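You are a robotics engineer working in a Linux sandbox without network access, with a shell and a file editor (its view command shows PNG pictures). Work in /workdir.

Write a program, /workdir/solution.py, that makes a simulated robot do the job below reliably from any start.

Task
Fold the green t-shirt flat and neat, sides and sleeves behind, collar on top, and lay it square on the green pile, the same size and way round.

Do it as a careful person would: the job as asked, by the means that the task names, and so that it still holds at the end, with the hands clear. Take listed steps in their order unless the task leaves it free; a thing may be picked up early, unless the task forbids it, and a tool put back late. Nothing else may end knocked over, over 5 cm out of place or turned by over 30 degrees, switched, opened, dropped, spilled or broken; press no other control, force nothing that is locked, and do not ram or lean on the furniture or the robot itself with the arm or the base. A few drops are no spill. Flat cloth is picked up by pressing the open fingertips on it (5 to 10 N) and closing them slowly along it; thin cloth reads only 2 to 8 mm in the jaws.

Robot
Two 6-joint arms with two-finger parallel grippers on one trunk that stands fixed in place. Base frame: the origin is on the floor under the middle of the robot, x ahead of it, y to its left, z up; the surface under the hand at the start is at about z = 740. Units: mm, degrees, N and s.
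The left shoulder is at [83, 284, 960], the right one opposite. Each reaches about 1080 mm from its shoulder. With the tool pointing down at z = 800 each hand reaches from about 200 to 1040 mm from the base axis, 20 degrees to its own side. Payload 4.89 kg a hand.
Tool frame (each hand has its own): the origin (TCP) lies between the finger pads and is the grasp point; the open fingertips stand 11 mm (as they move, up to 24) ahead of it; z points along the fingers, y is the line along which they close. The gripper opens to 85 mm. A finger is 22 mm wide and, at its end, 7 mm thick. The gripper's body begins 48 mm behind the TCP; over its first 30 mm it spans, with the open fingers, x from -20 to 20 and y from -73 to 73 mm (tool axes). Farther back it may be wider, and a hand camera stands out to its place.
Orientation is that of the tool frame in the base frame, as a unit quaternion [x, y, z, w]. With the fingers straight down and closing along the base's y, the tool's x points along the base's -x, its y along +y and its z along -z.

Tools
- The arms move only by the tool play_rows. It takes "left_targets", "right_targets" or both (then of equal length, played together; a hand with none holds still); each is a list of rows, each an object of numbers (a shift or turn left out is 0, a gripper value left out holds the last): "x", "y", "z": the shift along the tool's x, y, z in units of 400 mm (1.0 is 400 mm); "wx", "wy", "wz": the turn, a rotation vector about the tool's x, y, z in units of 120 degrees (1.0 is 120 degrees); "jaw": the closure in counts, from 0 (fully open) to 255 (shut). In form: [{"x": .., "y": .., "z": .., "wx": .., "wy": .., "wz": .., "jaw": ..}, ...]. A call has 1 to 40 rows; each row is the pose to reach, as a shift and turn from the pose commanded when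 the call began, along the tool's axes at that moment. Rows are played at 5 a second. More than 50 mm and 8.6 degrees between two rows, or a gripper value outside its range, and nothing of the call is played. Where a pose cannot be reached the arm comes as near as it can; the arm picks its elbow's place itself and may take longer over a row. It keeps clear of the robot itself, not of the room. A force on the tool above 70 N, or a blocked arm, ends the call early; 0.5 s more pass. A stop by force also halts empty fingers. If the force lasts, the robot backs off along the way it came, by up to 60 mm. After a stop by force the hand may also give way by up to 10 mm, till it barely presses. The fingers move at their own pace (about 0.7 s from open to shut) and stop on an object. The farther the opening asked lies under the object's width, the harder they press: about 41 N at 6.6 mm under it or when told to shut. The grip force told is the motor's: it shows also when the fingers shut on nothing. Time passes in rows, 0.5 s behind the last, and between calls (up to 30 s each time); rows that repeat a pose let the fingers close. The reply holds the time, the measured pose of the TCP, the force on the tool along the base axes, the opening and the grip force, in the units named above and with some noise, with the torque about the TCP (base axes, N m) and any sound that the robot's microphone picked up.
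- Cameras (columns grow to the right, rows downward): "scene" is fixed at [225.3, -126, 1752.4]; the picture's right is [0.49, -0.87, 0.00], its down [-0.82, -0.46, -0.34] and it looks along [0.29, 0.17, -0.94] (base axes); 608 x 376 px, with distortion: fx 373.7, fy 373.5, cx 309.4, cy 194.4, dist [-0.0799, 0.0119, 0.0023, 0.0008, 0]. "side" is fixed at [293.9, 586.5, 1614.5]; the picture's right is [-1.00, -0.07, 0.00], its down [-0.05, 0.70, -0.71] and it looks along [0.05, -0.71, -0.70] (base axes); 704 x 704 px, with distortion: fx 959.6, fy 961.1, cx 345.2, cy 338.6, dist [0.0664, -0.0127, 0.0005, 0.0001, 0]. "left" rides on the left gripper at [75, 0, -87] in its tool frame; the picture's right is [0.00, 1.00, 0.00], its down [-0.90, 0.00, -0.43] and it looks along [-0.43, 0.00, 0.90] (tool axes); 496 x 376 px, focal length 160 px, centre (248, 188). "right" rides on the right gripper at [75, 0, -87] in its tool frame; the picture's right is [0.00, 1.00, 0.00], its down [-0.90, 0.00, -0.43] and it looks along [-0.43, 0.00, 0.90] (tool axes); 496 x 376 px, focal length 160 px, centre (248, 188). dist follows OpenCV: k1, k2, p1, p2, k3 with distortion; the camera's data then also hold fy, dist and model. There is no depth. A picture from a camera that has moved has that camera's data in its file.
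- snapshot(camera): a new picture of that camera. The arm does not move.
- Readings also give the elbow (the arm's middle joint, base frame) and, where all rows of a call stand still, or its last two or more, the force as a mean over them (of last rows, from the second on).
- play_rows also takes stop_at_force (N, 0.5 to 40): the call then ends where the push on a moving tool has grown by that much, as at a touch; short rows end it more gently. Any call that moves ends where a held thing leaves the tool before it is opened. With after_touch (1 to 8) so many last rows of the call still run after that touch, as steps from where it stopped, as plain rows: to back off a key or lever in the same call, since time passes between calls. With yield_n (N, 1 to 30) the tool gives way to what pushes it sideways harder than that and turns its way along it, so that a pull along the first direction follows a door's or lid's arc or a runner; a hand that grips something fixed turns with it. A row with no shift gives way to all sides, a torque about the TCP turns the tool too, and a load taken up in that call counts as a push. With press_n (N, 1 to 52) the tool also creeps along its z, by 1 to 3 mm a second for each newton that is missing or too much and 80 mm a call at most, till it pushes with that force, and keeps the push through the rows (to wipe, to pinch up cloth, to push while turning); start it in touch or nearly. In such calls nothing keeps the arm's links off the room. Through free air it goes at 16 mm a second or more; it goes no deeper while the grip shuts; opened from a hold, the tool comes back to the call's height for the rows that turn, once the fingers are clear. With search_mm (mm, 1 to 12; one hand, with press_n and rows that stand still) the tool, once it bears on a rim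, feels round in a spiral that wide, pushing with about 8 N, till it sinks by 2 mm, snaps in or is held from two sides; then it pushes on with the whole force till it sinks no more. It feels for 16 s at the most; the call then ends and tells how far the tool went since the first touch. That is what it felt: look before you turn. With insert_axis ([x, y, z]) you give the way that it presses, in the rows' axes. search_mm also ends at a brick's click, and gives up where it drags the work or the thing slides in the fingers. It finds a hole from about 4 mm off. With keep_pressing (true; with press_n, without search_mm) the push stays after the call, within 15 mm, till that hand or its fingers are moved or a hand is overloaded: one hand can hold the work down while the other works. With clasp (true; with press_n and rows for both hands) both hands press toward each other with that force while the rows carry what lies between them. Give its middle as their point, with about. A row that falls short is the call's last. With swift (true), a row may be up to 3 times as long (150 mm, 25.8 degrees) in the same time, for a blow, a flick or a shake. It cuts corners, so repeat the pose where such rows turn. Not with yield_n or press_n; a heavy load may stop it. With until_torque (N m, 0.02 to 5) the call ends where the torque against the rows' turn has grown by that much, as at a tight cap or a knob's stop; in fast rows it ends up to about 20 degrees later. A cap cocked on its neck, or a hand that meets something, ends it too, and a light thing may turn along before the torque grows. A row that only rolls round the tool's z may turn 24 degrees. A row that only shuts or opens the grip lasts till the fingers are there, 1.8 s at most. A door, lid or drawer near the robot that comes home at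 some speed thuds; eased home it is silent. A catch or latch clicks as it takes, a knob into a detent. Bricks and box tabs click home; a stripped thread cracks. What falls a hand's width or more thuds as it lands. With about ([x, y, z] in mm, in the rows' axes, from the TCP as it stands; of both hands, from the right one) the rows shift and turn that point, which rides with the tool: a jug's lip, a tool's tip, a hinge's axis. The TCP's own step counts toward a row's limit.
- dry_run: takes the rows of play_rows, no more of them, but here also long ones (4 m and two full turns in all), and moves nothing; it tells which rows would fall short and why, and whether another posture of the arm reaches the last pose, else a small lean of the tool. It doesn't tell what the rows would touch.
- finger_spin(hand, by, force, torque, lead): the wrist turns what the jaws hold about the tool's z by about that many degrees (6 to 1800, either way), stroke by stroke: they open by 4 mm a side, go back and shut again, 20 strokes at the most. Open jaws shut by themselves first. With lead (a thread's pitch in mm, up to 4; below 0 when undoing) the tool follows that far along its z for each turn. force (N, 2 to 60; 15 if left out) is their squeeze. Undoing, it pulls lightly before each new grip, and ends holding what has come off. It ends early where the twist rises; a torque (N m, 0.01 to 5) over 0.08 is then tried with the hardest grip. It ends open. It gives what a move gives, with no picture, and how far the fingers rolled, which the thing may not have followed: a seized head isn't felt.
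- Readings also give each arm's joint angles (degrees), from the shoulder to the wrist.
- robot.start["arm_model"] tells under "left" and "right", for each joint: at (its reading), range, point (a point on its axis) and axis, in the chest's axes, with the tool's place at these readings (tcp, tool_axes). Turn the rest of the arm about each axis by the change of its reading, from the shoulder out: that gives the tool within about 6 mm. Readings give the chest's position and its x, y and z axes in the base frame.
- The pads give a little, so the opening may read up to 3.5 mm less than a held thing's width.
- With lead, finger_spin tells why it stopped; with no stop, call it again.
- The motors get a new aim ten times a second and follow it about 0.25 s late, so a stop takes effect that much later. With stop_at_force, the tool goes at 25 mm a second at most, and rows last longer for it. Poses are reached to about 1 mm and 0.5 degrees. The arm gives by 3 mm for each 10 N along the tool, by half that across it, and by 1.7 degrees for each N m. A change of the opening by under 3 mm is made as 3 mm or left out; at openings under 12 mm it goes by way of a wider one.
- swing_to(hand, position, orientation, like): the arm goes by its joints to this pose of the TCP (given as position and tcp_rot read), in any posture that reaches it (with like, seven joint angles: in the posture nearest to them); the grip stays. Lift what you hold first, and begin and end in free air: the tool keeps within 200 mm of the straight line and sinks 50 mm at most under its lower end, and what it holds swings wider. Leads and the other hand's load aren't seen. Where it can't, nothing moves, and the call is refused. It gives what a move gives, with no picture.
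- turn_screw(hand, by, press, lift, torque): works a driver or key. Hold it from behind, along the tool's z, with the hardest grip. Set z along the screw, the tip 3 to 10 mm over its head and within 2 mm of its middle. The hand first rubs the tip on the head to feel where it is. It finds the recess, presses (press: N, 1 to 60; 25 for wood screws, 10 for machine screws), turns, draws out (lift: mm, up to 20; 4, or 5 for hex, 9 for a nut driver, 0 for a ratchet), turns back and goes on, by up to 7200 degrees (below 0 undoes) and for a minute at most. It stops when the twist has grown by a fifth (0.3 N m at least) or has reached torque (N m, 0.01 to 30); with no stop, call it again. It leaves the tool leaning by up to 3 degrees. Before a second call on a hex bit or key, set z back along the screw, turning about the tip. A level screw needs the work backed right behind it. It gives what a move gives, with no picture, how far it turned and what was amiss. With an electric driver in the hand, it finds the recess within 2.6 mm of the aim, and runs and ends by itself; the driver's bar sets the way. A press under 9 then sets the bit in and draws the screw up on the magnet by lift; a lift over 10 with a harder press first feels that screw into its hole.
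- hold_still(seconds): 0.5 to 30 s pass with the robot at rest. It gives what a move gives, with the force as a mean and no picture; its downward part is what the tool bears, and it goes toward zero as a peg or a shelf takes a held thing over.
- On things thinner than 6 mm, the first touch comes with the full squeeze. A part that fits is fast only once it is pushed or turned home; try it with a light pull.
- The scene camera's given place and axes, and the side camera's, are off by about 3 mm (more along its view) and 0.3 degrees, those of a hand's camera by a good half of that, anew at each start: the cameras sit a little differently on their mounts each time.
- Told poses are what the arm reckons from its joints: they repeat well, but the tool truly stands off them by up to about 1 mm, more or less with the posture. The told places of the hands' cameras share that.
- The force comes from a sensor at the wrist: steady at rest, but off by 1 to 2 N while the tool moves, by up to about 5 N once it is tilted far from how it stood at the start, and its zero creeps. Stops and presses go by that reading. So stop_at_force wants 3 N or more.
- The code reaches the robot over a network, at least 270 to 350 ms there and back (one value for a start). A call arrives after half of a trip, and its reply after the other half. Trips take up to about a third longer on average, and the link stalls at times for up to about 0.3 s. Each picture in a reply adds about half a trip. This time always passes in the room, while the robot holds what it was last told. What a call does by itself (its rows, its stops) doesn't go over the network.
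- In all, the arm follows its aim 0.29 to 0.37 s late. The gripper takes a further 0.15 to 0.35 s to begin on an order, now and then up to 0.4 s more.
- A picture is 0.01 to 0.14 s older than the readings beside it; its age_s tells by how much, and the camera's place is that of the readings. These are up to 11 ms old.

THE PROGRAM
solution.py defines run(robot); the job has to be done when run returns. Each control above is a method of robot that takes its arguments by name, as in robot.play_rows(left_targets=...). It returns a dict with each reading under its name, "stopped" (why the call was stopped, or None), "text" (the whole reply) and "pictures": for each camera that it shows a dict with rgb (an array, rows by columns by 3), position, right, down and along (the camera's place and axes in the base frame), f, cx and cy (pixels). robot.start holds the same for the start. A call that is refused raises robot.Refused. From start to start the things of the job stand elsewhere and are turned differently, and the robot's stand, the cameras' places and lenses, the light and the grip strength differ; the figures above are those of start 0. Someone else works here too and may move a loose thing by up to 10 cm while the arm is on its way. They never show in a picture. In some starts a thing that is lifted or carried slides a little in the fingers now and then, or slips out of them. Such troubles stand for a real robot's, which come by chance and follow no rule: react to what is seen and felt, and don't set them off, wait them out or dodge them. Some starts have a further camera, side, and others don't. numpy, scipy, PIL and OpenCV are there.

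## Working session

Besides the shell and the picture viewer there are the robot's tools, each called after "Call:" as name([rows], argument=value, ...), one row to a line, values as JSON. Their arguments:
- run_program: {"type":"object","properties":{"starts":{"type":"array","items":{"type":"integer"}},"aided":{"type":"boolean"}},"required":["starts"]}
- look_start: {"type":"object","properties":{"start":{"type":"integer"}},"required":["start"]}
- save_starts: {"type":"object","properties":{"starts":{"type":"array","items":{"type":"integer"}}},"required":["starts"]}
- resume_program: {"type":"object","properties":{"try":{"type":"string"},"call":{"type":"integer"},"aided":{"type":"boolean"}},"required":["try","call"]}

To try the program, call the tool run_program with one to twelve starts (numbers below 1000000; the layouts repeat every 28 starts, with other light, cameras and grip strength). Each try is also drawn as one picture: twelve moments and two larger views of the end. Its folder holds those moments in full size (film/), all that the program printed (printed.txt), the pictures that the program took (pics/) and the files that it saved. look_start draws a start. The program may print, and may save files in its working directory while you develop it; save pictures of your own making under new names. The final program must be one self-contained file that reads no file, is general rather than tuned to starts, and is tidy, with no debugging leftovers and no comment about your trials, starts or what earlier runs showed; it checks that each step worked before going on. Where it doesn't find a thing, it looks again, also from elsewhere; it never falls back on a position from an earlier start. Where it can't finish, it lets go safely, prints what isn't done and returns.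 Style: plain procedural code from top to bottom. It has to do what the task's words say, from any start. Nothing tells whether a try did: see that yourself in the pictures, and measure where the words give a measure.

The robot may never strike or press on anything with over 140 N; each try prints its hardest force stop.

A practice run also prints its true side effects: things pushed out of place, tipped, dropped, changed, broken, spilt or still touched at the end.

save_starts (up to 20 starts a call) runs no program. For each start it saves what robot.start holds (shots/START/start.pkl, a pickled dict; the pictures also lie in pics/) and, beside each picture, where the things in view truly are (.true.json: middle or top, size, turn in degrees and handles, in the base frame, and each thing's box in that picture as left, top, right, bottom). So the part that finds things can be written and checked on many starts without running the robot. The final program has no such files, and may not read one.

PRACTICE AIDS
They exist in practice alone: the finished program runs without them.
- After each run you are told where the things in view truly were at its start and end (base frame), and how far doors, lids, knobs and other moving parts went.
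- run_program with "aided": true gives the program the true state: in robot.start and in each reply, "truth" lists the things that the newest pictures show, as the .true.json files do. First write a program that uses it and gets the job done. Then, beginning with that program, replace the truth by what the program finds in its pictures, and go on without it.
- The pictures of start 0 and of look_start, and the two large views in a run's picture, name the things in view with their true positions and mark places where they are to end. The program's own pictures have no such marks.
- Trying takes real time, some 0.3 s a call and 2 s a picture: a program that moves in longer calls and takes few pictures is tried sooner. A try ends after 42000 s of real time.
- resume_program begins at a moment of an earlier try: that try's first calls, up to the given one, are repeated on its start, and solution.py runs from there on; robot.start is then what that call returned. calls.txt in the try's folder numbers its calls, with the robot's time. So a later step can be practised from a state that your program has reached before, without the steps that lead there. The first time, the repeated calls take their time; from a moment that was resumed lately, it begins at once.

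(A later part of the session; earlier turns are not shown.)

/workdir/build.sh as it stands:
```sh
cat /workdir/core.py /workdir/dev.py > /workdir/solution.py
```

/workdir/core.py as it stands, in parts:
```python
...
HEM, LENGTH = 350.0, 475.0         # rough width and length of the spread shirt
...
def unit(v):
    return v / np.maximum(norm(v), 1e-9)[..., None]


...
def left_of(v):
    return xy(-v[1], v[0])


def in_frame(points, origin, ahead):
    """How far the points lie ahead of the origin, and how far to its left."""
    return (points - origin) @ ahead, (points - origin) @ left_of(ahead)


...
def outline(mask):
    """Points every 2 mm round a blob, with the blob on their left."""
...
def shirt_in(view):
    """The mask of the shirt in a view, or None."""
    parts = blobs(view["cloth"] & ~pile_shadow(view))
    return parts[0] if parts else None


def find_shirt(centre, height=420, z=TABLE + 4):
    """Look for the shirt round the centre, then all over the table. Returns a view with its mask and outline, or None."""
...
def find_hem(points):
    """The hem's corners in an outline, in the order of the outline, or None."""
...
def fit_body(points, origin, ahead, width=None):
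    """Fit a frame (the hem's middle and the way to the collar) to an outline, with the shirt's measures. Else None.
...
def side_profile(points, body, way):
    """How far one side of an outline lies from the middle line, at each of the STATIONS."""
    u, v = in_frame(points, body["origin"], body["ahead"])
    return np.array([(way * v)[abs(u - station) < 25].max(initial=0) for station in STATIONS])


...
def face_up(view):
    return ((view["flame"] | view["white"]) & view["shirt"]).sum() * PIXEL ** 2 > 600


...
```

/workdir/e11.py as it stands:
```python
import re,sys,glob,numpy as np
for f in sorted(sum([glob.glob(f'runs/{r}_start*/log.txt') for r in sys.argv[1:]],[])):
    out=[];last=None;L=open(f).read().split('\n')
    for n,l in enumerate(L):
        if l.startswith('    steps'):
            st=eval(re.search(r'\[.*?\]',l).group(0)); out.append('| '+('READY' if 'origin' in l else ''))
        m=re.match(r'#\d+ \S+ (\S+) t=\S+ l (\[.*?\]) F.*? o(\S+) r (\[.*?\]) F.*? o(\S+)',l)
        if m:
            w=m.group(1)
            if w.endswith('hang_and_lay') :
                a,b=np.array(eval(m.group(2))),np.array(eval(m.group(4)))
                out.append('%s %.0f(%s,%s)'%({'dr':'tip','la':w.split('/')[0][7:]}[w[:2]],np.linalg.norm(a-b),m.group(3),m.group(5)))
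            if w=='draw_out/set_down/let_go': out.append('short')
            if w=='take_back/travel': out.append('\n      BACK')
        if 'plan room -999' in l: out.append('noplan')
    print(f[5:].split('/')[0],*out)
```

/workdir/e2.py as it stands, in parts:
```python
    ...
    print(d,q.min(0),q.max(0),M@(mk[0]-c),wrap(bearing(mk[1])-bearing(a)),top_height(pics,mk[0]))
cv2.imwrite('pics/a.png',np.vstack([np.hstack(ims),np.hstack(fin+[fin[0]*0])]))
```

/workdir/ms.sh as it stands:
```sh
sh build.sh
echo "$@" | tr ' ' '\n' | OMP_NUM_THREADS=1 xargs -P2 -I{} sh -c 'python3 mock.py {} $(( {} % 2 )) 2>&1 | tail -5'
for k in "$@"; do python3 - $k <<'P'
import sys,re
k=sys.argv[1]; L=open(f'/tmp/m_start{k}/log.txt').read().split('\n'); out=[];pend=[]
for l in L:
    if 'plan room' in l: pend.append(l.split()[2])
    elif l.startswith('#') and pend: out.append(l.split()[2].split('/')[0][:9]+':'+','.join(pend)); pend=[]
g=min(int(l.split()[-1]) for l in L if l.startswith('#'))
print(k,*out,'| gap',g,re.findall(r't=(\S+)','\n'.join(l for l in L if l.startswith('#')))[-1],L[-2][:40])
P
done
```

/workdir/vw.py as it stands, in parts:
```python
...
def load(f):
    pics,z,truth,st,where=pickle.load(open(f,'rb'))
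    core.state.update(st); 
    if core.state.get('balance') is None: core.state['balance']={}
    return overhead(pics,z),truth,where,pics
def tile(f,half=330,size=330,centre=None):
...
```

```bash
cd /workdir; cp variants.py /tmp/v.py; echo "VAR['hemtest']=VAR['hemtest'][:1]" >> variants.py; sh ms.sh 15 6; cp /tmp/v.py variants.py; cat variants.py; sh build.sh; cp core.py core_016.py
```

```text
15 draw_out:30 draw_out:18 lay_by_he:-67,-34,-2,21 lay_by_he:-999,-34,-2,15 fold_side:60 fold_side:22 fold_hem:19 carry_to_:23 take_back:25 | gap 29 219.8 Not done: once.
6 draw_out:19 draw_out:17 lay_by_he:3,18 fold_side:20 fold_side:60 fold_hem:19 carry_to_:-50,-37,-23,-10,3 take_back:18 | gap 17 187.0 Not done: once.
L = [127, 155, 183, 211, 239, 267, 295, 323, 351, 123, 151, 179]
i = L.index(k) if k in L else k
T = [dict(side=4, high=10, pause=2), dict(side=4, high=10, pause=1), dict(side=4, high=50, pause=2), dict(side=4, high=50, pause=1)]
VAR.update(steps=8, once=True, waist=18, shoulder=17, depth=43, low=-3, aim=1, margin=[55, 70][i % 3 == 2], hemtest=(T + T)[i % 4:][:4])
```

Call:
run_program(starts=[127,155,183,211,239,267,295,323,351,123,151,179], aided=true)

```text
start 127: the program ran to its end; ended at 423 s after 158 calls; force stops 0; side effects: none; picture: runs/016_start127/film.png
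truly, at the start (base frame, mm): green t-shirt middle [472.0, 232.0, 766.0], its own corners (two of the hem, then the upper outer ends) [[414.0, 217.0, 746.0], [446.0, 260.0, 742.0], [477.0, 198.0, 741.0], [490.0, 377.0, 747.0]], the middle of its top edge [517.0, 265.0, 742.0], 20% lying open; folded green t-shirt middle [500.0, -120.0, 771.0], turned -75.0 degrees; folded green t-shirt middle [503.0, -122.0, 750.0], turned -77.0 degrees
truly, at the end (base frame, mm): green t-shirt middle [506.0, -119.0, 797.0], its own corners (two of the hem, then the upper outer ends) [[590.0, -41.0, 786.0], [615.0, -139.0, 785.0], [547.0, -157.0, 799.0], [564.0, -152.0, 810.0]], the middle of its top edge [606.0, -69.0, 783.0], 25% lying open

start 155: the program ran to its end; ended at 368 s after 143 calls; force stops 0; side effects: none; picture: runs/016_start155/film.png
truly, at the start (base frame, mm): green t-shirt middle [472.0, 232.0, 766.0], its own corners (two of the hem, then the upper outer ends) [[414.0, 217.0, 746.0], [446.0, 260.0, 742.0], [477.0, 198.0, 741.0], [490.0, 377.0, 747.0]], the middle of its top edge [517.0, 265.0, 742.0], 20% lying open; folded green t-shirt middle [500.0, -120.0, 771.0], turned -75.0 degrees; folded green t-shirt middle [503.0, -122.0, 750.0], turned -77.0 degrees
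truly, at the end (base frame, mm): green t-shirt middle [496.0, -120.0, 797.0], its own corners (two of the hem, then the upper outer ends) [[590.0, -39.0, 785.0], [596.0, -128.0, 792.0], [562.0, -93.0, 802.0], [506.0, -114.0, 798.0]], the middle of its top edge [615.0, -79.0, 779.0], 25% lying open

start 183: the program ran to its end; ended at 375 s after 143 calls; force stops 0; side effects: none; picture: runs/016_start183/film.png
truly, at the start (base frame, mm): green t-shirt middle [472.0, 232.0, 766.0], its own corners (two of the hem, then the upper outer ends) [[414.0, 217.0, 746.0], [446.0, 260.0, 742.0], [477.0, 198.0, 741.0], [490.0, 377.0, 747.0]], the middle of its top edge [517.0, 265.0, 742.0], 20% lying open; folded green t-shirt middle [500.0, -120.0, 771.0], turned -75.0 degrees; folded green t-shirt middle [503.0, -122.0, 750.0], turned -77.0 degrees
truly, at the end (base frame, mm): green t-shirt middle [505.0, -117.0, 797.0], its own corners (two of the hem, then the upper outer ends) [[578.0, -68.0, 786.0], [607.0, -143.0, 786.0], [532.0, -106.0, 790.0], [593.0, -144.0, 809.0]], the middle of its top edge [625.0, -88.0, 770.0], 25% lying open

start 211: the program ran to its end; ended at 413 s after 162 calls; force stops 0; side effects: none; picture: runs/016_start211/film.png
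truly, at the start (base frame, mm): green t-shirt middle [472.0, 232.0, 766.0], its own corners (two of the hem, then the upper outer ends) [[414.0, 217.0, 746.0], [446.0, 260.0, 742.0], [477.0, 198.0, 741.0], [490.0, 377.0, 747.0]], the middle of its top edge [517.0, 265.0, 742.0], 20% lying open; folded green t-shirt middle [500.0, -120.0, 771.0], turned -75.0 degrees; folded green t-shirt middle [503.0, -121.0, 750.0], turned -77.0 degrees
truly, at the end (base frame, mm): green t-shirt middle [541.0, 284.0, 746.0], its own corners (two of the hem, then the upper outer ends) [[724.0, 45.0, 742.0], [405.0, 54.0, 755.0], [322.0, 408.0, 744.0], [762.0, 432.0, 748.0]], the middle of its top edge [503.0, 478.0, 743.0], 86% lying open

start 239: the program ran to its end; ended at 454 s after 173 calls; force stops 0; side effects: none; picture: runs/016_start239/film.png
truly, at the start (base frame, mm): green t-shirt middle [472.0, 232.0, 766.0], its own corners (two of the hem, then the upper outer ends) [[414.0, 217.0, 746.0], [446.0, 260.0, 742.0], [477.0, 198.0, 741.0], [490.0, 377.0, 747.0]], the middle of its top edge [517.0, 265.0, 742.0], 20% lying open; folded green t-shirt middle [500.0, -120.0, 771.0], turned -75.0 degrees; folded green t-shirt middle [503.0, -121.0, 750.0], turned -77.0 degrees
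truly, at the end (base frame, mm): green t-shirt middle [490.0, -118.0, 797.0], its own corners (two of the hem, then the upper outer ends) [[561.0, -28.0, 783.0], [592.0, -144.0, 786.0], [522.0, -172.0, 806.0], [565.0, -143.0, 815.0]], the middle of its top edge [603.0, -81.0, 783.0], 25% lying open

start 267: the program ran to its end; ended at 371 s after 143 calls; force stops 0; side effects: none; picture: runs/016_start267/film.png
truly, at the start (base frame, mm): green t-shirt middle [472.0, 232.0, 766.0], its own corners (two of the hem, then the upper outer ends) [[414.0, 217.0, 746.0], [446.0, 260.0, 742.0], [477.0, 198.0, 741.0], [490.0, 377.0, 747.0]], the middle of its top edge [517.0, 265.0, 742.0], 20% lying open; folded green t-shirt middle [500.0, -120.0, 771.0], turned -75.0 degrees; folded green t-shirt middle [503.0, -121.0, 750.0], turned -77.0 degrees
truly, at the end (base frame, mm): green t-shirt middle [496.0, -120.0, 796.0], its own corners (two of the hem, then the upper outer ends) [[588.0, -44.0, 803.0], [608.0, -138.0, 795.0], [516.0, -156.0, 790.0], [557.0, -137.0, 816.0]], the middle of its top edge [605.0, -80.0, 792.0], 25% lying open

start 295: the program ran to its end; ended at 397 s after 159 calls; force stops 0; side effects: none; picture: runs/016_start295/film.png
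truly, at the start (base frame, mm): green t-shirt middle [472.0, 232.0, 766.0], its own corners (two of the hem, then the upper outer ends) [[414.0, 217.0, 746.0], [446.0, 260.0, 742.0], [477.0, 198.0, 741.0], [490.0, 377.0, 747.0]], the middle of its top edge [517.0, 265.0, 742.0], 20% lying open; folded green t-shirt middle [500.0, -120.0, 771.0], turned -75.0 degrees; folded green t-shirt middle [503.0, -122.0, 750.0], turned -77.0 degrees
truly, at the end (base frame, mm): green t-shirt middle [721.0, 329.0, 746.0], its own corners (two of the hem, then the upper outer ends) [[514.0, 509.0, 742.0], [492.0, 187.0, 752.0], [819.0, 72.0, 747.0], [806.0, 571.0, 763.0]], the middle of its top edge [736.0, 323.0, 746.0], 69% lying open

start 323: the program ran to its end; ended at 419 s after 158 calls; force stops 0; side effects: none; picture: runs/016_start323/film.png
truly, at the start (base frame, mm): green t-shirt middle [472.0, 232.0, 766.0], its own corners (two of the hem, then the upper outer ends) [[414.0, 217.0, 746.0], [446.0, 260.0, 742.0], [477.0, 198.0, 741.0], [490.0, 377.0, 747.0]], the middle of its top edge [517.0, 265.0, 742.0], 20% lying open; folded green t-shirt middle [500.0, -120.0, 771.0], turned -75.0 degrees; folded green t-shirt middle [503.0, -122.0, 750.0], turned -77.0 degrees
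truly, at the end (base frame, mm): green t-shirt middle [561.0, 314.0, 745.0], its own corners (two of the hem, then the upper outer ends) [[414.0, 60.0, 743.0], [700.0, 63.0, 752.0], [795.0, 444.0, 750.0], [390.0, 401.0, 741.0]], the middle of its top edge [569.0, 534.0, 742.0], 88% lying open

start 351: the program ran to its end; ended at 414 s after 159 calls; force stops 0; side effects: none; picture: runs/016_start351/film.png
truly, at the start (base frame, mm): green t-shirt middle [472.0, 232.0, 766.0], its own corners (two of the hem, then the upper outer ends) [[414.0, 217.0, 746.0], [446.0, 260.0, 742.0], [477.0, 198.0, 741.0], [490.0, 377.0, 747.0]], the middle of its top edge [517.0, 265.0, 742.0], 20% lying open; folded green t-shirt middle [500.0, -120.0, 771.0], turned -75.0 degrees; folded green t-shirt middle [503.0, -122.0, 750.0], turned -77.0 degrees
truly, at the end (base frame, mm): green t-shirt middle [494.0, -118.0, 796.0], its own corners (two of the hem, then the upper outer ends) [[579.0, -30.0, 792.0], [592.0, -130.0, 797.0], [547.0, -97.0, 805.0], [512.0, -120.0, 798.0]], the middle of its top edge [610.0, -87.0, 783.0], 27% lying open

start 123: the program ran to its end; ended at 411 s after 156 calls; force stops 0; side effects: none; picture: runs/016_start123/film.png
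truly, at the start (base frame, mm): green t-shirt middle [597.0, 30.0, 766.0], its own corners (two of the hem, then the upper outer ends) [[539.0, 18.0, 746.0], [573.0, 59.0, 742.0], [601.0, -5.0, 741.0], [623.0, 174.0, 747.0]], the middle of its top edge [644.0, 60.0, 742.0], 20% lying open; folded green t-shirt middle [648.0, -232.0, 771.0], turned -105.0 degrees; folded green t-shirt middle [643.0, -241.0, 750.0], turned -108.0 degrees
truly, at the end (base frame, mm): green t-shirt middle [784.0, 238.0, 747.0], its own corners (two of the hem, then the upper outer ends) [[868.0, -54.0, 742.0], [655.0, 149.0, 755.0], [810.0, 478.0, 741.0], [619.0, 135.0, 747.0]], the middle of its top edge [721.0, 395.0, 742.0], 56% lying open; folded green t-shirt middle [648.0, -232.0, 771.0], turned -105.0 degrees; folded green t-shirt middle [643.0, -241.0, 750.0], turned -108.0 degrees

start 151: the program ran to its end; ended at 367 s after 143 calls; force stops 0; side effects: none; picture: runs/016_start151/film.png
truly, at the start (base frame, mm): green t-shirt middle [597.0, 30.0, 766.0], its own corners (two of the hem, then the upper outer ends) [[539.0, 18.0, 746.0], [573.0, 59.0, 742.0], [601.0, -5.0, 741.0], [623.0, 174.0, 747.0]], the middle of its top edge [644.0, 60.0, 742.0], 20% lying open; folded green t-shirt middle [648.0, -232.0, 771.0], turned -105.0 degrees; folded green t-shirt middle [643.0, -241.0, 750.0], turned -108.0 degrees
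truly, at the end (base frame, mm): green t-shirt middle [650.0, -228.0, 796.0], its own corners (two of the hem, then the upper outer ends) [[766.0, -202.0, 785.0], [724.0, -313.0, 785.0], [684.0, -313.0, 807.0], [712.0, -254.0, 808.0]], the middle of its top edge [766.0, -239.0, 781.0], 26% lying open; folded green t-shirt middle [648.0, -232.0, 771.0], turned -105.0 degrees; folded green t-shirt middle [643.0, -241.0, 750.0], turned -108.0 degrees

start 179: the program ran to its end; ended at 372 s after 143 calls; force stops 0; side effects: none; picture: runs/016_start179/film.png
truly, at the start (base frame, mm): green t-shirt middle [597.0, 30.0, 766.0], its own corners (two of the hem, then the upper outer ends) [[539.0, 18.0, 746.0], [573.0, 59.0, 742.0], [601.0, -5.0, 741.0], [623.0, 174.0, 747.0]], the middle of its top edge [644.0, 60.0, 742.0], 20% lying open; folded green t-shirt middle [648.0, -232.0, 771.0], turned -105.0 degrees; folded green t-shirt middle [643.0, -241.0, 750.0], turned -108.0 degrees
truly, at the end (base frame, mm): green t-shirt middle [646.0, -240.0, 795.0], its own corners (two of the hem, then the upper outer ends) [[761.0, -202.0, 786.0], [721.0, -316.0, 792.0], [727.0, -229.0, 793.0], [701.0, -226.0, 799.0]], the middle of its top edge [756.0, -289.0, 780.0], 27% lying open; folded green t-shirt middle [648.0, -232.0, 771.0], turned -105.0 degrees; folded green t-shirt middle [643.0, -241.0, 750.0], turned -108.0 degrees
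```

```bash
cd /workdir; python e11.py 016; cat > e22.py <<'E'
import re,sys,glob
from vw import *
rows=[];size=236
for k in sys.argv[2:]:
    d=f'runs/{sys.argv[1]}_start{k}'; log=open(d+'/log.txt').read().split('\nCYCLE')[0]; ims=[]; lab=''
    for m in re.finditer(r'HEMLAY \d+ (.*)|view (v\d+) after call \d+ find_shirt.*\n    ready (\w+) flat (\w+) up (\w+)',log):
        if m.group(1): v=eval(m.group(1)); lab='h%d p%d'%(v['high'],v['pause']); continue
        if m.group(2)=='v06': continue
        im=tile(f'{d}/{m.group(2)}.pkl',340,size); cv2.putText(im,f'{lab} '+('READY' if m.group(3)=='True' else 'flat' if m.group(4)=='True' else '-'),(3,size-6),0,.5,(255,255,255),1); ims.append(im); lab=''
    rows.append(np.hstack((ims+[np.zeros((size,size,3),np.uint8)]*8)[:8]))
cv2.imwrite('pics/a.png',np.vstack(rows[:6])); cv2.imwrite('pics/b.png',np.vstack(rows[6:]))
E
python e22.py 016 127 155 183 211 239 267 295 323 351 123 151 179
```

```text
016_start123 |  tip 495(2.3,3.9) |  apex 414(3.6,2.3) |  hem 351(2.9,2.1) |  hem 352(2.3,2.3) |  hem 339(2.9,2.3) |  hem 347(2.9,3.6) |  hem 346(2.9,3.1) |  tip 544(3.9,2.9) | 
016_start127 |  tip 504(2.4,4.0) |  apex 413(4.8,1.9) |  hem 340(3.1,2.4) |  hem 346(3.1,2.4) |  hem 369(1.2,1.9) |  hem 355(1.6,2.9) | READY
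016_start151 |  tip 467(2.3,4.4) |  noplan hem 347(2.3,2.1) |  hem 353(2.7,2.3) |  hem 346(3.1,2.3) |  hem 349(3.6,2.3) | READY
016_start155 |  tip 471(2.4,4.1) |  noplan hem 329(2.7,2.4) |  hem 337(3.7,3.1) |  hem 341(2.7,2.7) |  hem 344(2.7,2.7) | READY
016_start179 |  tip 453(2.8,4.4) |  noplan hem 343(2.8,2.4) |  hem 341(3.2,2.8) |  hem 349(3.2,2.8) |  hem 347(3.2,3.2) | READY
016_start183 |  tip 499(2.0,4.1) |  noplan hem 338(2.4,2.0) |  hem 358(2.7,2.0) |  hem 344(3.2,2.4) |  hem 346(3.2,2.0) | READY
016_start211 |  tip 512(2.4,2.9) |  noplan hem 371(3.5,2.9) |  hem 370(2.9,2.9) |  |  tip 457(3.3,4.4) |  noplan hem 327(2.9,3.3) |  noplan hem 348(3.3,3.3) |  hem 356(3.3,3.3) | 
016_start239 |  tip 490(2.3,3.6) |  apex 409(3.6,2.3) |  hem 312(3.2,3.6) |  hem 319(2.3,3.6) |  hem 335(3.2,3.2) |  hem 335(2.9,3.2) |  hem 341(3.2,3.2) | READY
016_start267 |  tip 509(2.5,3.6) |  noplan hem 328(3.6,4.0) |  hem 338(2.9,2.5) |  hem 344(3.6,2.9) |  hem 342(3.6,2.9) | READY
016_start295 |  tip 480(2.4,3.6) |  noplan hem 306(3.6,2.0) |  tip 536(3.2,3.2) |  apex 422(4.4,4.8) |  hem 269(4.0,3.6) |  tip 451(4.4,2.8) |  apex 432(2.4,5.2) |  apex 500(4.8,2.8) | 
016_start323 |  tip 494(2.3,3.0) |  noplan hem 337(2.3,3.0) |  hem 351(3.0,4.2) |  hem 343(3.4,3.4) |  hem 347(3.0,3.0) |  hem 345(3.0,3.4) |  tip 477(4.2,2.7) |  noplan hem 312(3.0,2.3) | 
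016_start351 |  tip 481(2.4,3.1) |  noplan hem 336(3.6,2.4) |  hem 350(2.9,3.1) |  hem 354(2.4,3.1) |  hem 355(3.1,3.1) |  hem 348(3.1,2.9) | READY
```

View /workdir/pics/a.png

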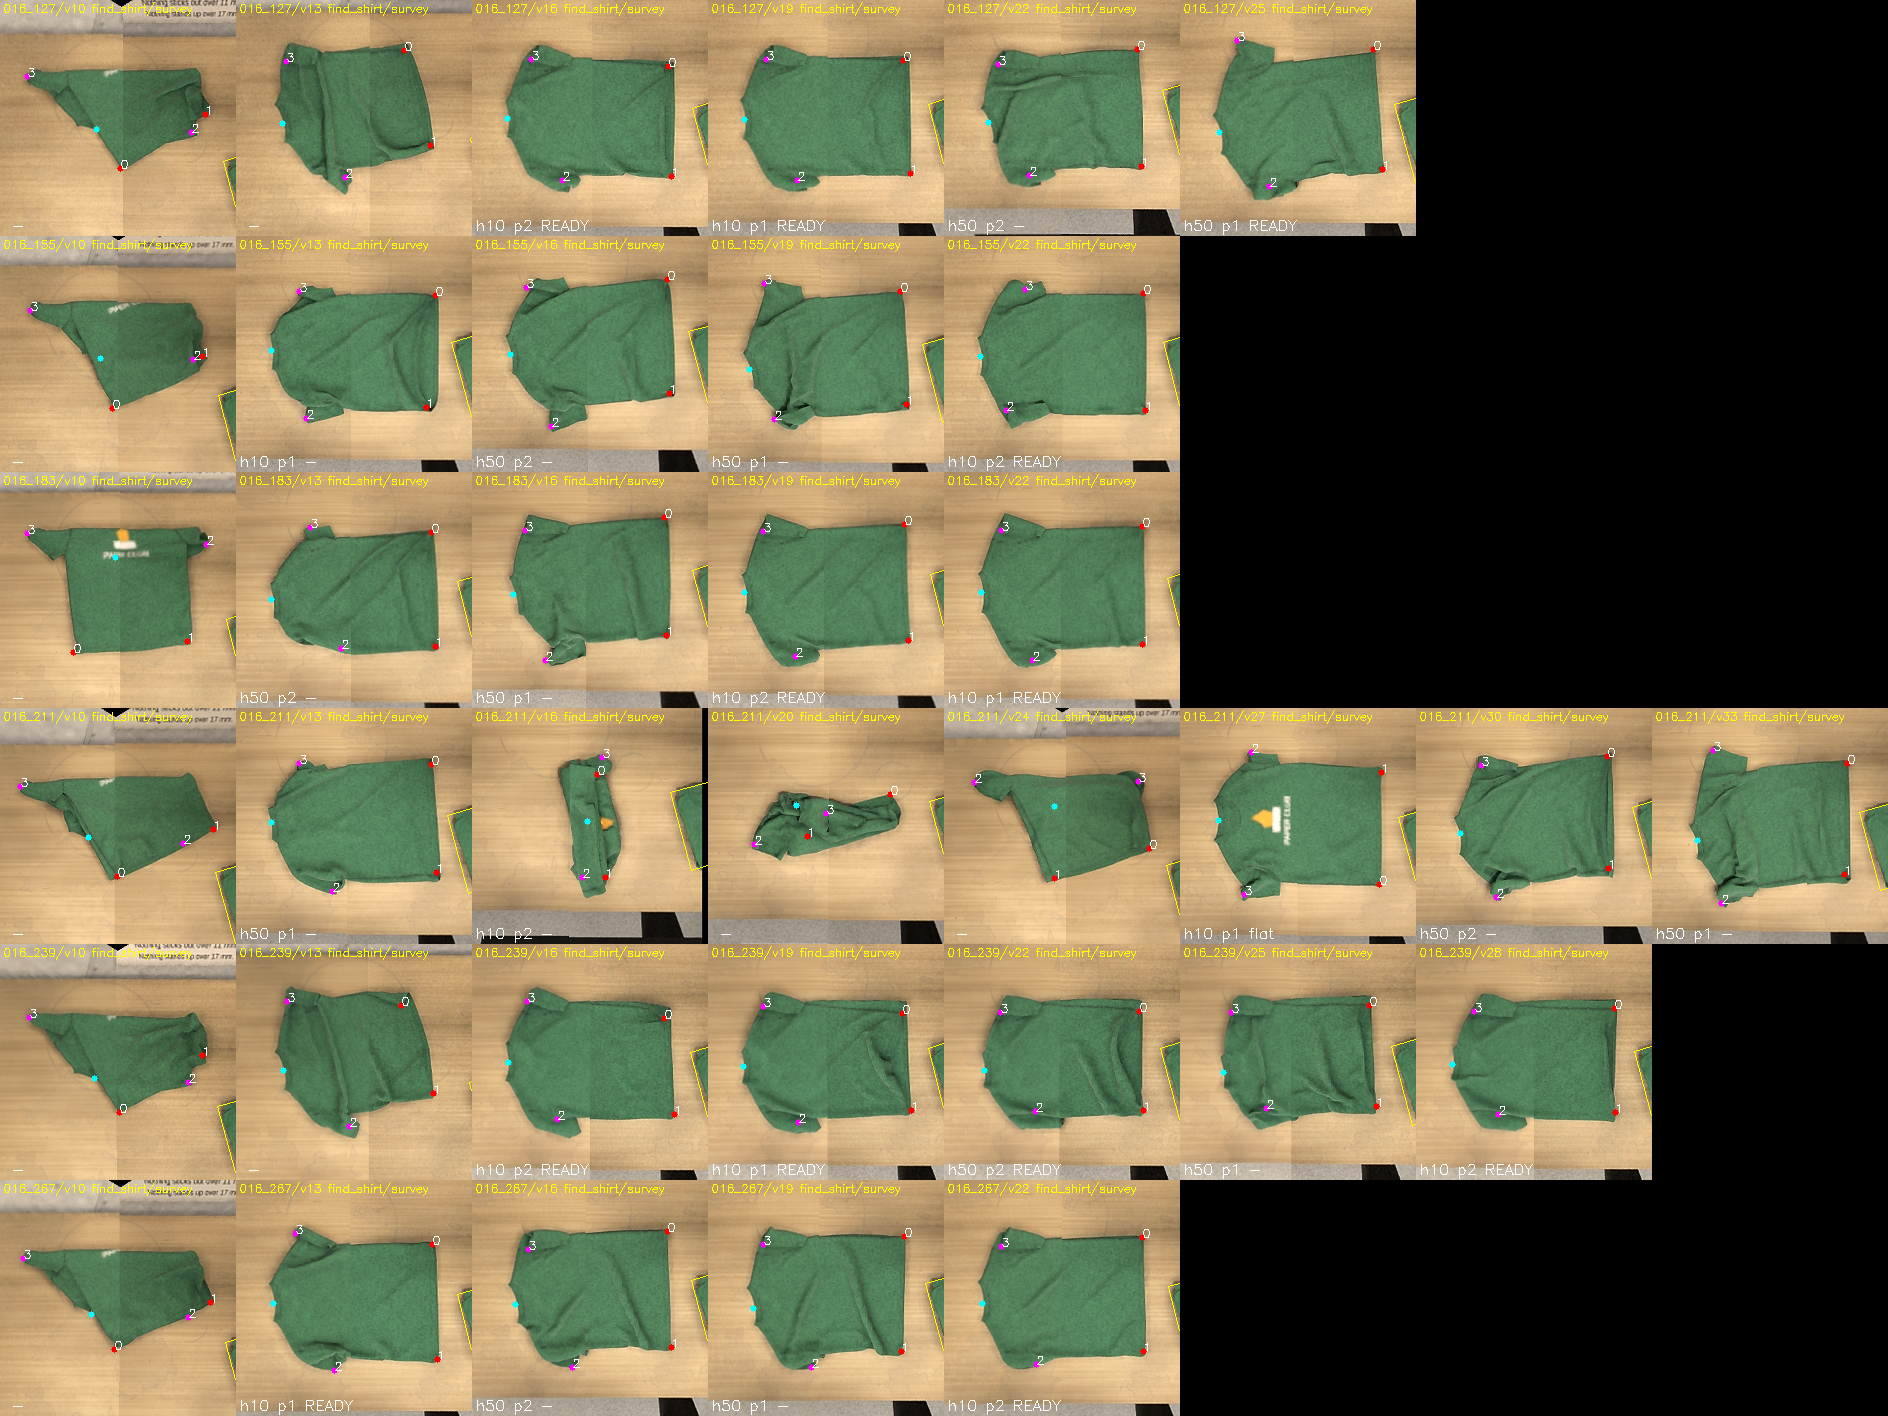

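View /workdir/pics/b.png

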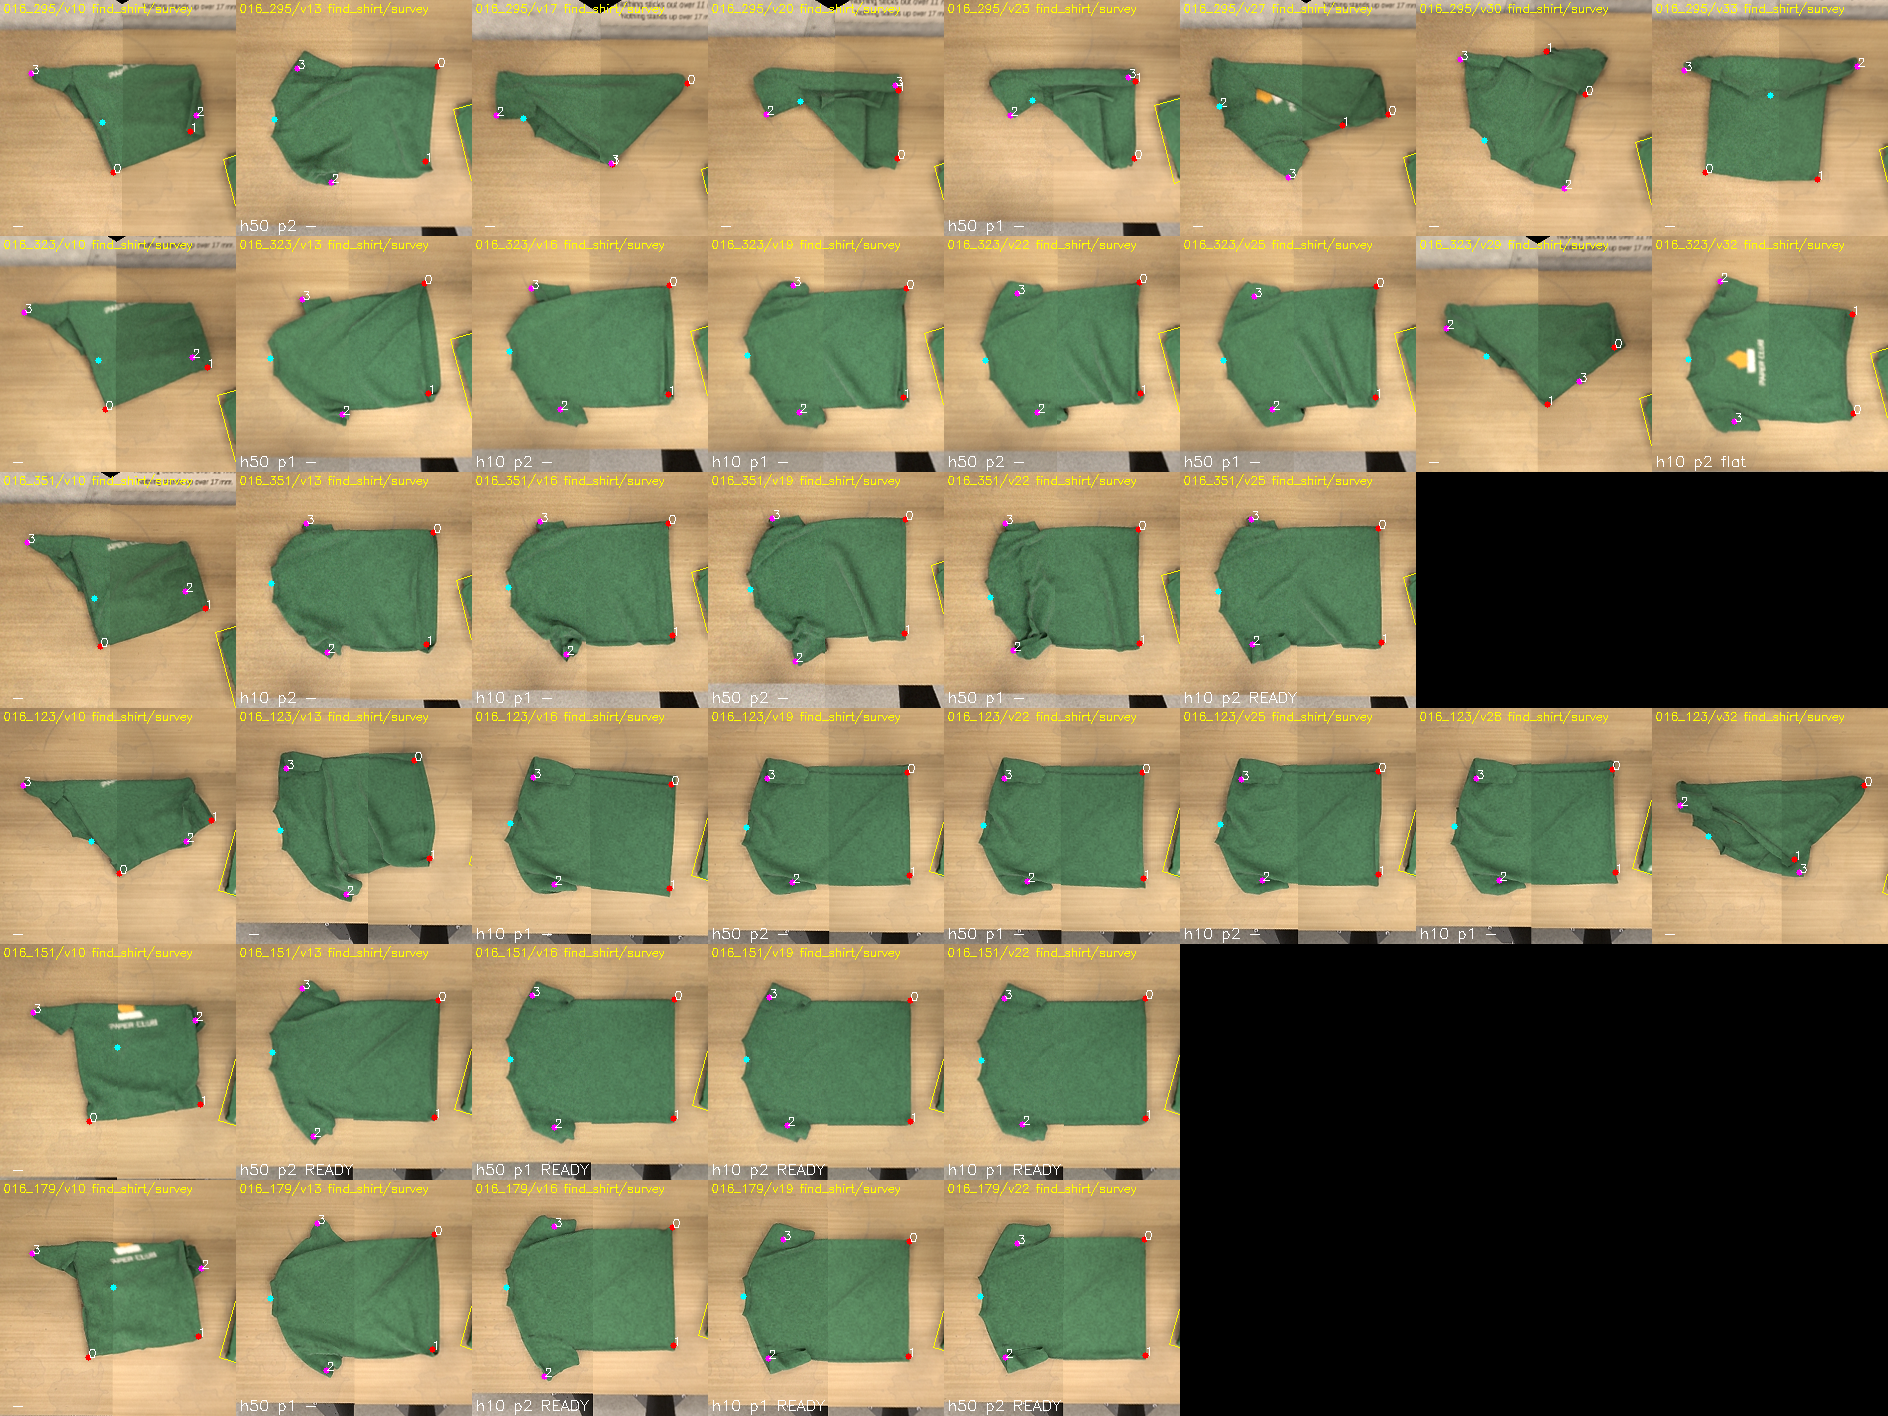

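```bash
cd /workdir; awk '/HEMLAY 2/,/view v16 /' runs/016_start211/log.txt | grep -v '^      ' | cut -c1-330; cat > e23.py <<'E'
# why a laid shirt isn't ready
import re,sys,glob
from vw import *
for f in sorted(sum([glob.glob(f'runs/{r}_start*/log.txt') for r in sys.argv[1:]],[])):
    d=f[:-8]; log=open(f).read(); out=[]
    for m in re.finditer(r'view (v\d+) after call \d+ find_shirt.*\n(?:    ready.*\n)?    steps \[(.*?)\]',log):
        if not m.group(2).endswith("'hem'"): continue
        view,truth,_,_=load(f'{d}/{m.group(1)}.pkl'); mask=shirt_in(view); pts=outline(mask); view['shirt']=mask; hem=find_hem(pts)
        body=hem and fit_body(pts,(hem[0]+hem[1])/2,left_of(unit(hem[1]-hem[0])))
        if not body: out.append(m.group(1)+(' nohem' if not hem else ' nobody')); continue
        sides=np.array([side_profile(pts,body,w) for w in (1,-1)])-body['width']/2; u,v=in_frame(pts,body['origin'],body['ahead']); sh=v[u>.85*body['length']]
        why=[n for n,c in dict(W=body['width']<.92*HEM,L=body['length']<.96*LENGTH,skew=abs((hem[1]-hem[0])@body['ahead'])>45,side=abs(sides[:,:4]).max()>24,sh=min(sh.max(),-sh.min())<.44*HEM,up=face_up(view)).items() if c]
        out.append('%s %.0fx%.0f sh%.0f %s'%(m.group(1),body['width'],body['length'],min(sh.max(),-sh.min()),'+'.join(why) or 'OK'))
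    print(d[5:],' | '.join(out),flush=True)
E
python e23.py 016 > /tmp/a.txt & python e23.py 014 015 > /tmp/b.txt; wait; cat /tmp/a.txt /tmp/b.txt
```

```text
HEMLAY 2 {'side': 4, 'high': 10, 'pause': 2}
    plan room -55 
    plan room -22 
    plan room 11 
#52 [2294s] lay_by_hem/lay_by_hem/hang_and_lay/pinch/travel t=127.3 l [734.1, 55.6, 821.6] F[-0.4, 0.4, -0.3] o45.5 r [408.7, 34.6, 820.7] F[0.2, 0.4, -0.4] o45.5 gap 110
#54 [2327s] lay_by_hem/lay_by_hem/hang_and_lay/pinch t=131.3 l [735.4, 56.0, 765.6] F[-0.1, -0.3, 0.1] o45.5 r [408.9, 33.6, 766.1] F[0.0, 0.4, 0.1] o45.5 gap 122
#55 [2407s] lay_by_hem/lay_by_hem/hang_and_lay/pinch t=134.1 l [734.2, 76.4, 766.3] F[0.1, -1.4, 5.1] o2.9 r [407.9, 53.9, 766.4] F[0.2, -2.3, 7.4] o2.9 gap 120
#56 [2518s] lay_by_hem/lay_by_hem/hang_and_lay/carry/carry t=136.4 l [729.2, 136.9, 962.1] F[-0.4, -0.3, -0.7] o2.9 r [403.2, 114.5, 963.9] F[0.4, 0.2, -1.0] o2.9 gap 64
#57 [2629s] lay_by_hem/lay_by_hem/hang_and_lay t=138.6 l [751.0, 137.9, 962.1] F[-2.7, 0.0, -0.4] o2.9 r [382.0, 112.8, 963.4] F[3.1, 0.9, -0.7] o2.9 gap 34
    ! ["stopped in row 5 (left hand): the force on the tool changed by as much as was asked; the commanded pose now lies on the row's line, as far along as the tool got"] [[-0.032, 0.999, 0.0, -0.002], [0.999, 0.033, 0.002, -0.002]]
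#58 [2749s] lay_by_hem/lay_by_hem/hang_and_lay/carry/carry t=142.4 l [712.0, 412.1, 1274.7] F[-2.0, -0.2, -1.5] o2.9 r [363.3, 344.2, 1269.9] F[0.2, 2.1, 1.4] o2.9 gap 2
    ! ['left hand out of reach, approached as far as the arm can: row 14 (row 14: the arm would meet the other arm; short by 8.0 mm and 1.0 degrees)', 'right hand out of reach, approached as far as the arm can: row 14 (row 14: the arm would meet the other arm; short by 8.0 mm and 6.0 degrees)'] [[-0.063, 0.997, -0.022, 0.025], [
#59 [2778s] lay_by_hem/lay_by_hem/hang_and_lay/carry/carry t=143.6 l [711.2, 412.8, 1274.7] F[-1.7, -0.4, -0.7] o2.9 r [362.9, 348.0, 1267.8] F[-0.1, 1.2, 1.4] o2.9 gap 4
    ! ['left hand out of reach, approached as far as the arm can: row 1 (row 1: the arm would meet the other arm; short by 4.0 mm and 0.0 degrees)'] [[-0.062, 0.998, -0.022, 0.025], [0.833, 0.052, -0.104, -0.54]]
#60 [2826s] lay_by_hem/lay_by_hem/hang_and_lay/set_down t=145.5 l [682.8, 255.8, 1273.8] F[-1.6, -0.3, -0.9] o2.9 r [333.8, 191.6, 1266.6] F[0.3, 2.1, 1.2] o2.9 gap 52
#61 [2916s] lay_by_hem/lay_by_hem/hang_and_lay/set_down t=148.5 l [680.2, 257.6, 873.0] F[-1.7, -0.4, 0.0] o2.9 r [332.9, 192.0, 866.6] F[0.4, 1.1, 2.1] o2.9 gap 172
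#62 [2971s] lay_by_hem/lay_by_hem/hang_and_lay/set_down/let_go t=150.3 l [680.3, 257.6, 873.1] F[-0.3, -0.2, 0.3] o31.9 r [332.9, 192.0, 866.5] F[-0.9, 1.3, 2.1] o31.7 gap 172
#63 [2993s] follow_pile/measure_pile/look_at_pile/travel t=155.0 l [470.7, 468.2, 1082.0] F[-0.2, 0.2, -0.2] o31.9 r [569.9, 50.0, 1038.9] F[-0.6, 0.5, -0.7] o31.7 gap 298
#65 [3000s] follow_pile/measure_pile/look_at_pile/travel t=157.5 l [469.3, 470.5, 1080.6] F[-0.1, -0.5, -0.1] o31.9 r [570.8, -122.9, 1038.5] F[-0.3, 0.2, -0.7] o31.7 gap 364
    view v14 after call 66 follow_pile/measure_pile truth [[636.0, 220.0, 774.0], [339.0, 195.0, 773.0], [340.0, 263.0, 741.0], [684.0, 205.0, 742.0]] neck [500.0, 248.0, 741.0] open 0.26 top 803.0
    view v15 after call 66 follow_pile/measure_pile truth [[636.0, 220.0, 774.0], [339.0, 195.0, 773.0], [340.0, 263.0, 741.0], [684.0, 205.0, 742.0]] neck [500.0, 248.0, 741.0] open 0.26 top 803.0
#67 [3010s] find_shirt/survey/travel t=161.4 l [555.1, 563.1, 1074.1] F[-0.7, -0.2, -0.3] o31.9 r [555.0, 39.9, 1074.4] F[0.2, 0.7, -0.3] o31.7 gap 326
    view v16 after call 69 find_shirt/survey truth [[636.0, 220.0, 774.0], [339.0, 195.0, 773.0], [340.0, 263.0, 741.0], [684.0, 205.0, 742.0]] neck [500.0, 248.0, 741.0] open 0.26 top 803.0
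016_start123 v16 nobody | v19 nobody | v22 nobody | v25 nobody | v28 nobody
016_start127 v16 338x484 sh169 OK | v19 342x484 sh176 OK | v22 nobody | v25 345x471 sh172 OK
016_start151 v13 349x484 sh164 OK | v16 356x484 sh196 OK | v19 358x486 sh200 OK | v22 357x485 sh202 OK
016_start155 v13 nobody | v16 nobody | v19 nobody | v22 346x481 sh182 OK
016_start179 v13 339x484 sh143 sh | v16 352x483 sh186 OK | v19 354x476 sh195 OK | v22 352x480 sh194 OK
016_start183 v13 341x476 sh127 sh | v16 nobody | v19 346x471 sh186 OK | v22 345x472 sh187 OK
016_start211 v13 nobody | v16 nohem | v27 341x482 sh160 up | v30 nobody | v33 nobody
016_start239 v16 336x478 sh177 OK | v19 334x478 sh171 OK | v22 340x459 sh157 OK | v25 nobody | v28 348x468 sh171 OK
016_start267 v13 342x478 sh156 OK | v16 nobody | v19 nobody | v22 346x473 sh187 OK
016_start295 v13 321x460 sh152 W+sh | v23 nobody
016_start323 v13 333x481 sh101 sh | v16 342x475 sh132 sh | v19 nobody | v22 nobody | v25 nobody | v32 334x459 sh171 up
016_start351 v13 353x478 sh129 sh | v16 351x467 sh122 sh | v19 nobody | v22 nobody | v25 350x470 sh173 OK
014_start56 v13 326x483 sh177 OK | v39 337x479 sh160 OK
014_start57 v13 347x479 sh164 OK | v38 nobody | v41 nobody | v44 nobody
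014_start61 v13 346x479 sh161 OK
014_start63 v13 328x476 sh149 sh | v16 352x475 sh165 OK
014_start64 v13 324x467 sh139 sh | v16 348x480 sh179 OK
014_start67 v13 348x480 sh135 sh | v16 351x479 sh160 OK
014_start68 v13 339x478 sh144 sh | v16 342x481 sh155 OK | v43 290x480 sh105 W+sh
014_start69 v13 348x467 sh188 OK | v37 348x482 sh176 OK
014_start70 v13 344x481 sh175 OK | v45 343x474 sh149 sh+up | v48 334x479 sh134 sh
014_start72 v13 342x476 sh169 OK | v34 344x481 sh177 OK
014_start76 v13 348x479 sh149 sh | v16 351x477 sh181 OK
014_start79 v13 348x480 sh186 OK | v39 339x479 sh151 sh
015_start102 v13 353x484 sh151 sh | v16 356x473 sh167 OK | v33 nohem | v40 nohem | v47 nobody | v50 nobody
015_start107 v13 347x480 sh172 OK | v29 nohem | v39 348x473 sh189 OK
015_start109 v13 344x481 sh162 OK | v36 nohem | v43 348x480 sh155 OK
015_start110 v13 348x483 sh167 OK | v36 340x482 sh163 up | v39 348x484 sh185 OK
015_start111 v13 300x481 sh136 W+sh | v20 338x476 sh159 up | v23 346x483 sh174 OK | v46 337x477 sh175 up | v49 346x480 sh187 OK
015_start85 v13 329x475 sh172 OK | v29 342x456 sh161 L | v32 351x452 sh162 L | v35 348x453 sh163 L | v45 336x475 sh151 sh+up | v48 340x480 sh172 OK
015_start87 v16 nohem | v39 338x475 sh174 OK
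015_start88 v13 345x484 sh164 OK | v39 343x485 sh135 sh | v42 358x481 sh193 OK
015_start90 v13 336x484 sh186 OK | v29 343x468 sh182 OK
015_start93 v16 351x481 sh179 OK | v39 334x486 sh166 up | v42 343x484 sh196 OK
015_start97 v13 341x477 sh174 OK | v33 345x479 sh195 up | v36 350x483 sh193 OK
015_start99 v13 348x473 sh130 sh | v16 351x470 sh131 sh | v19 351x470 sh126 sh | v26 337x462 sh148 sh+up | v29 340x479 sh125 sh | v32 343x474 sh135 sh | v39 345x453 sh124 L+sh+up | v42 nobody
```

```bash
cd /workdir; python vw.py a 4 290 470 runs/016_start123/v1[369].pkl runs/016_start123/v28.pkl runs/016_start323/v1[0369].pkl; python e4.py 016 127 155 183 239 267 351 151 179
```

```text
127 1 wa18 sh17 de43 lo-3 ai1 ma55 he[{'side': 4, 'high': 10, 'pause': 2}, {'side': 4, 'high': 10, 'pause': 1}, {'side': 4, 'high': 50, 'pause': 2}, {'side': 4, 'high': 50, 'pause': 1}] si4 hi50 pa1 | packet L 239 W 176 ptp 243 180 top 38.0 | u -116 128 v -103 108 W 211 o ('7.2', '6.8') mid (6, -1) hem [(107, 53), (106, -48)] neck (116, 22) top 44
155 1 wa18 sh17 de43 lo-3 ai1 ma55 he[{'side': 4, 'high': 10, 'pause': 1}, {'side': 4, 'high': 50, 'pause': 2}, {'side': 4, 'high': 50, 'pause': 1}, {'side': 4, 'high': 10, 'pause': 2}] si4 hi10 pa2 | packet L 234 W 170 ptp 241 184 top 46.0 | u -125 126 v -101 101 W 202 o ('7.1', '6.1') mid (-4, 1) hem [(108, 55), (91, -33)] neck (122, 10) top 46
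183 1 wa18 sh17 de43 lo-3 ai1 ma70 he[{'side': 4, 'high': 50, 'pause': 2}, {'side': 4, 'high': 50, 'pause': 1}, {'side': 4, 'high': 10, 'pause': 2}, {'side': 4, 'high': 10, 'pause': 1}] si4 hi10 pa1 | packet L 232 W 175 ptp 237 180 top 39.0 | u -112 128 v -103 99 W 202 o ('6.8', '7.1') mid (6, 2) hem [(89, 30), (97, -50)] neck (129, -1) top 38
239 1 wa18 sh17 de43 lo-3 ai1 ma55 he[{'side': 4, 'high': 10, 'pause': 2}, {'side': 4, 'high': 10, 'pause': 1}, {'side': 4, 'high': 50, 'pause': 2}, {'side': 4, 'high': 50, 'pause': 1}] si4 hi10 pa2 | packet L 231 W 181 ptp 239 191 top 46.0 | u -130 116 v -99 119 W 219 o ('7.2', '7.5') mid (-9, 5) hem [(83, 73), (83, -47)] neck (110, 11) top 45
267 1 wa18 sh17 de43 lo-3 ai1 ma70 he[{'side': 4, 'high': 10, 'pause': 1}, {'side': 4, 'high': 50, 'pause': 2}, {'side': 4, 'high': 50, 'pause': 1}, {'side': 4, 'high': 10, 'pause': 2}] si4 hi10 pa2 | packet L 238 W 185 ptp 242 191 top 39.0 | u -120 122 v -100 111 W 211 o ('8.3', '7.2') mid (-4, 1) hem [(105, 51), (100, -45)] neck (112, 11) top 46
351 1 wa18 sh17 de43 lo-3 ai1 ma70 he[{'side': 4, 'high': 10, 'pause': 2}, {'side': 4, 'high': 10, 'pause': 1}, {'side': 4, 'high': 50, 'pause': 2}, {'side': 4, 'high': 50, 'pause': 1}] si4 hi10 pa2 | packet L 227 W 191 ptp 232 202 top 50.0 | u -122 123 v -106 110 W 216 o ('8.4', '7.9') mid (-5, 3) hem [(100, 66), (86, -33)] neck (115, 3) top 39
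151 1 wa18 sh17 de43 lo-3 ai1 ma55 he[{'side': 4, 'high': 50, 'pause': 2}, {'side': 4, 'high': 50, 'pause': 1}, {'side': 4, 'high': 10, 'pause': 2}, {'side': 4, 'high': 10, 'pause': 1}] si4 hi10 pa1 | packet L 240 W 176 ptp 242 180 top 41.0 | u -126 124 v -102 119 W 221 o ('7.1', '6.3') mid (1, 4) hem [(106, 60), (94, -59)] neck (116, 24) top 39
179 1 wa18 sh17 de43 lo-3 ai1 ma70 he[{'side': 4, 'high': 50, 'pause': 1}, {'side': 4, 'high': 10, 'pause': 2}, {'side': 4, 'high': 10, 'pause': 1}, {'side': 4, 'high': 50, 'pause': 2}] si4 hi50 pa2 | packet L 230 W 180 ptp 237 188 top 45.0 | u -119 129 v -118 102 W 221 o ('8.4', '8.8') mid (0, -8) hem [(101, 58), (92, -62)] neck (119, -27) top 36
```

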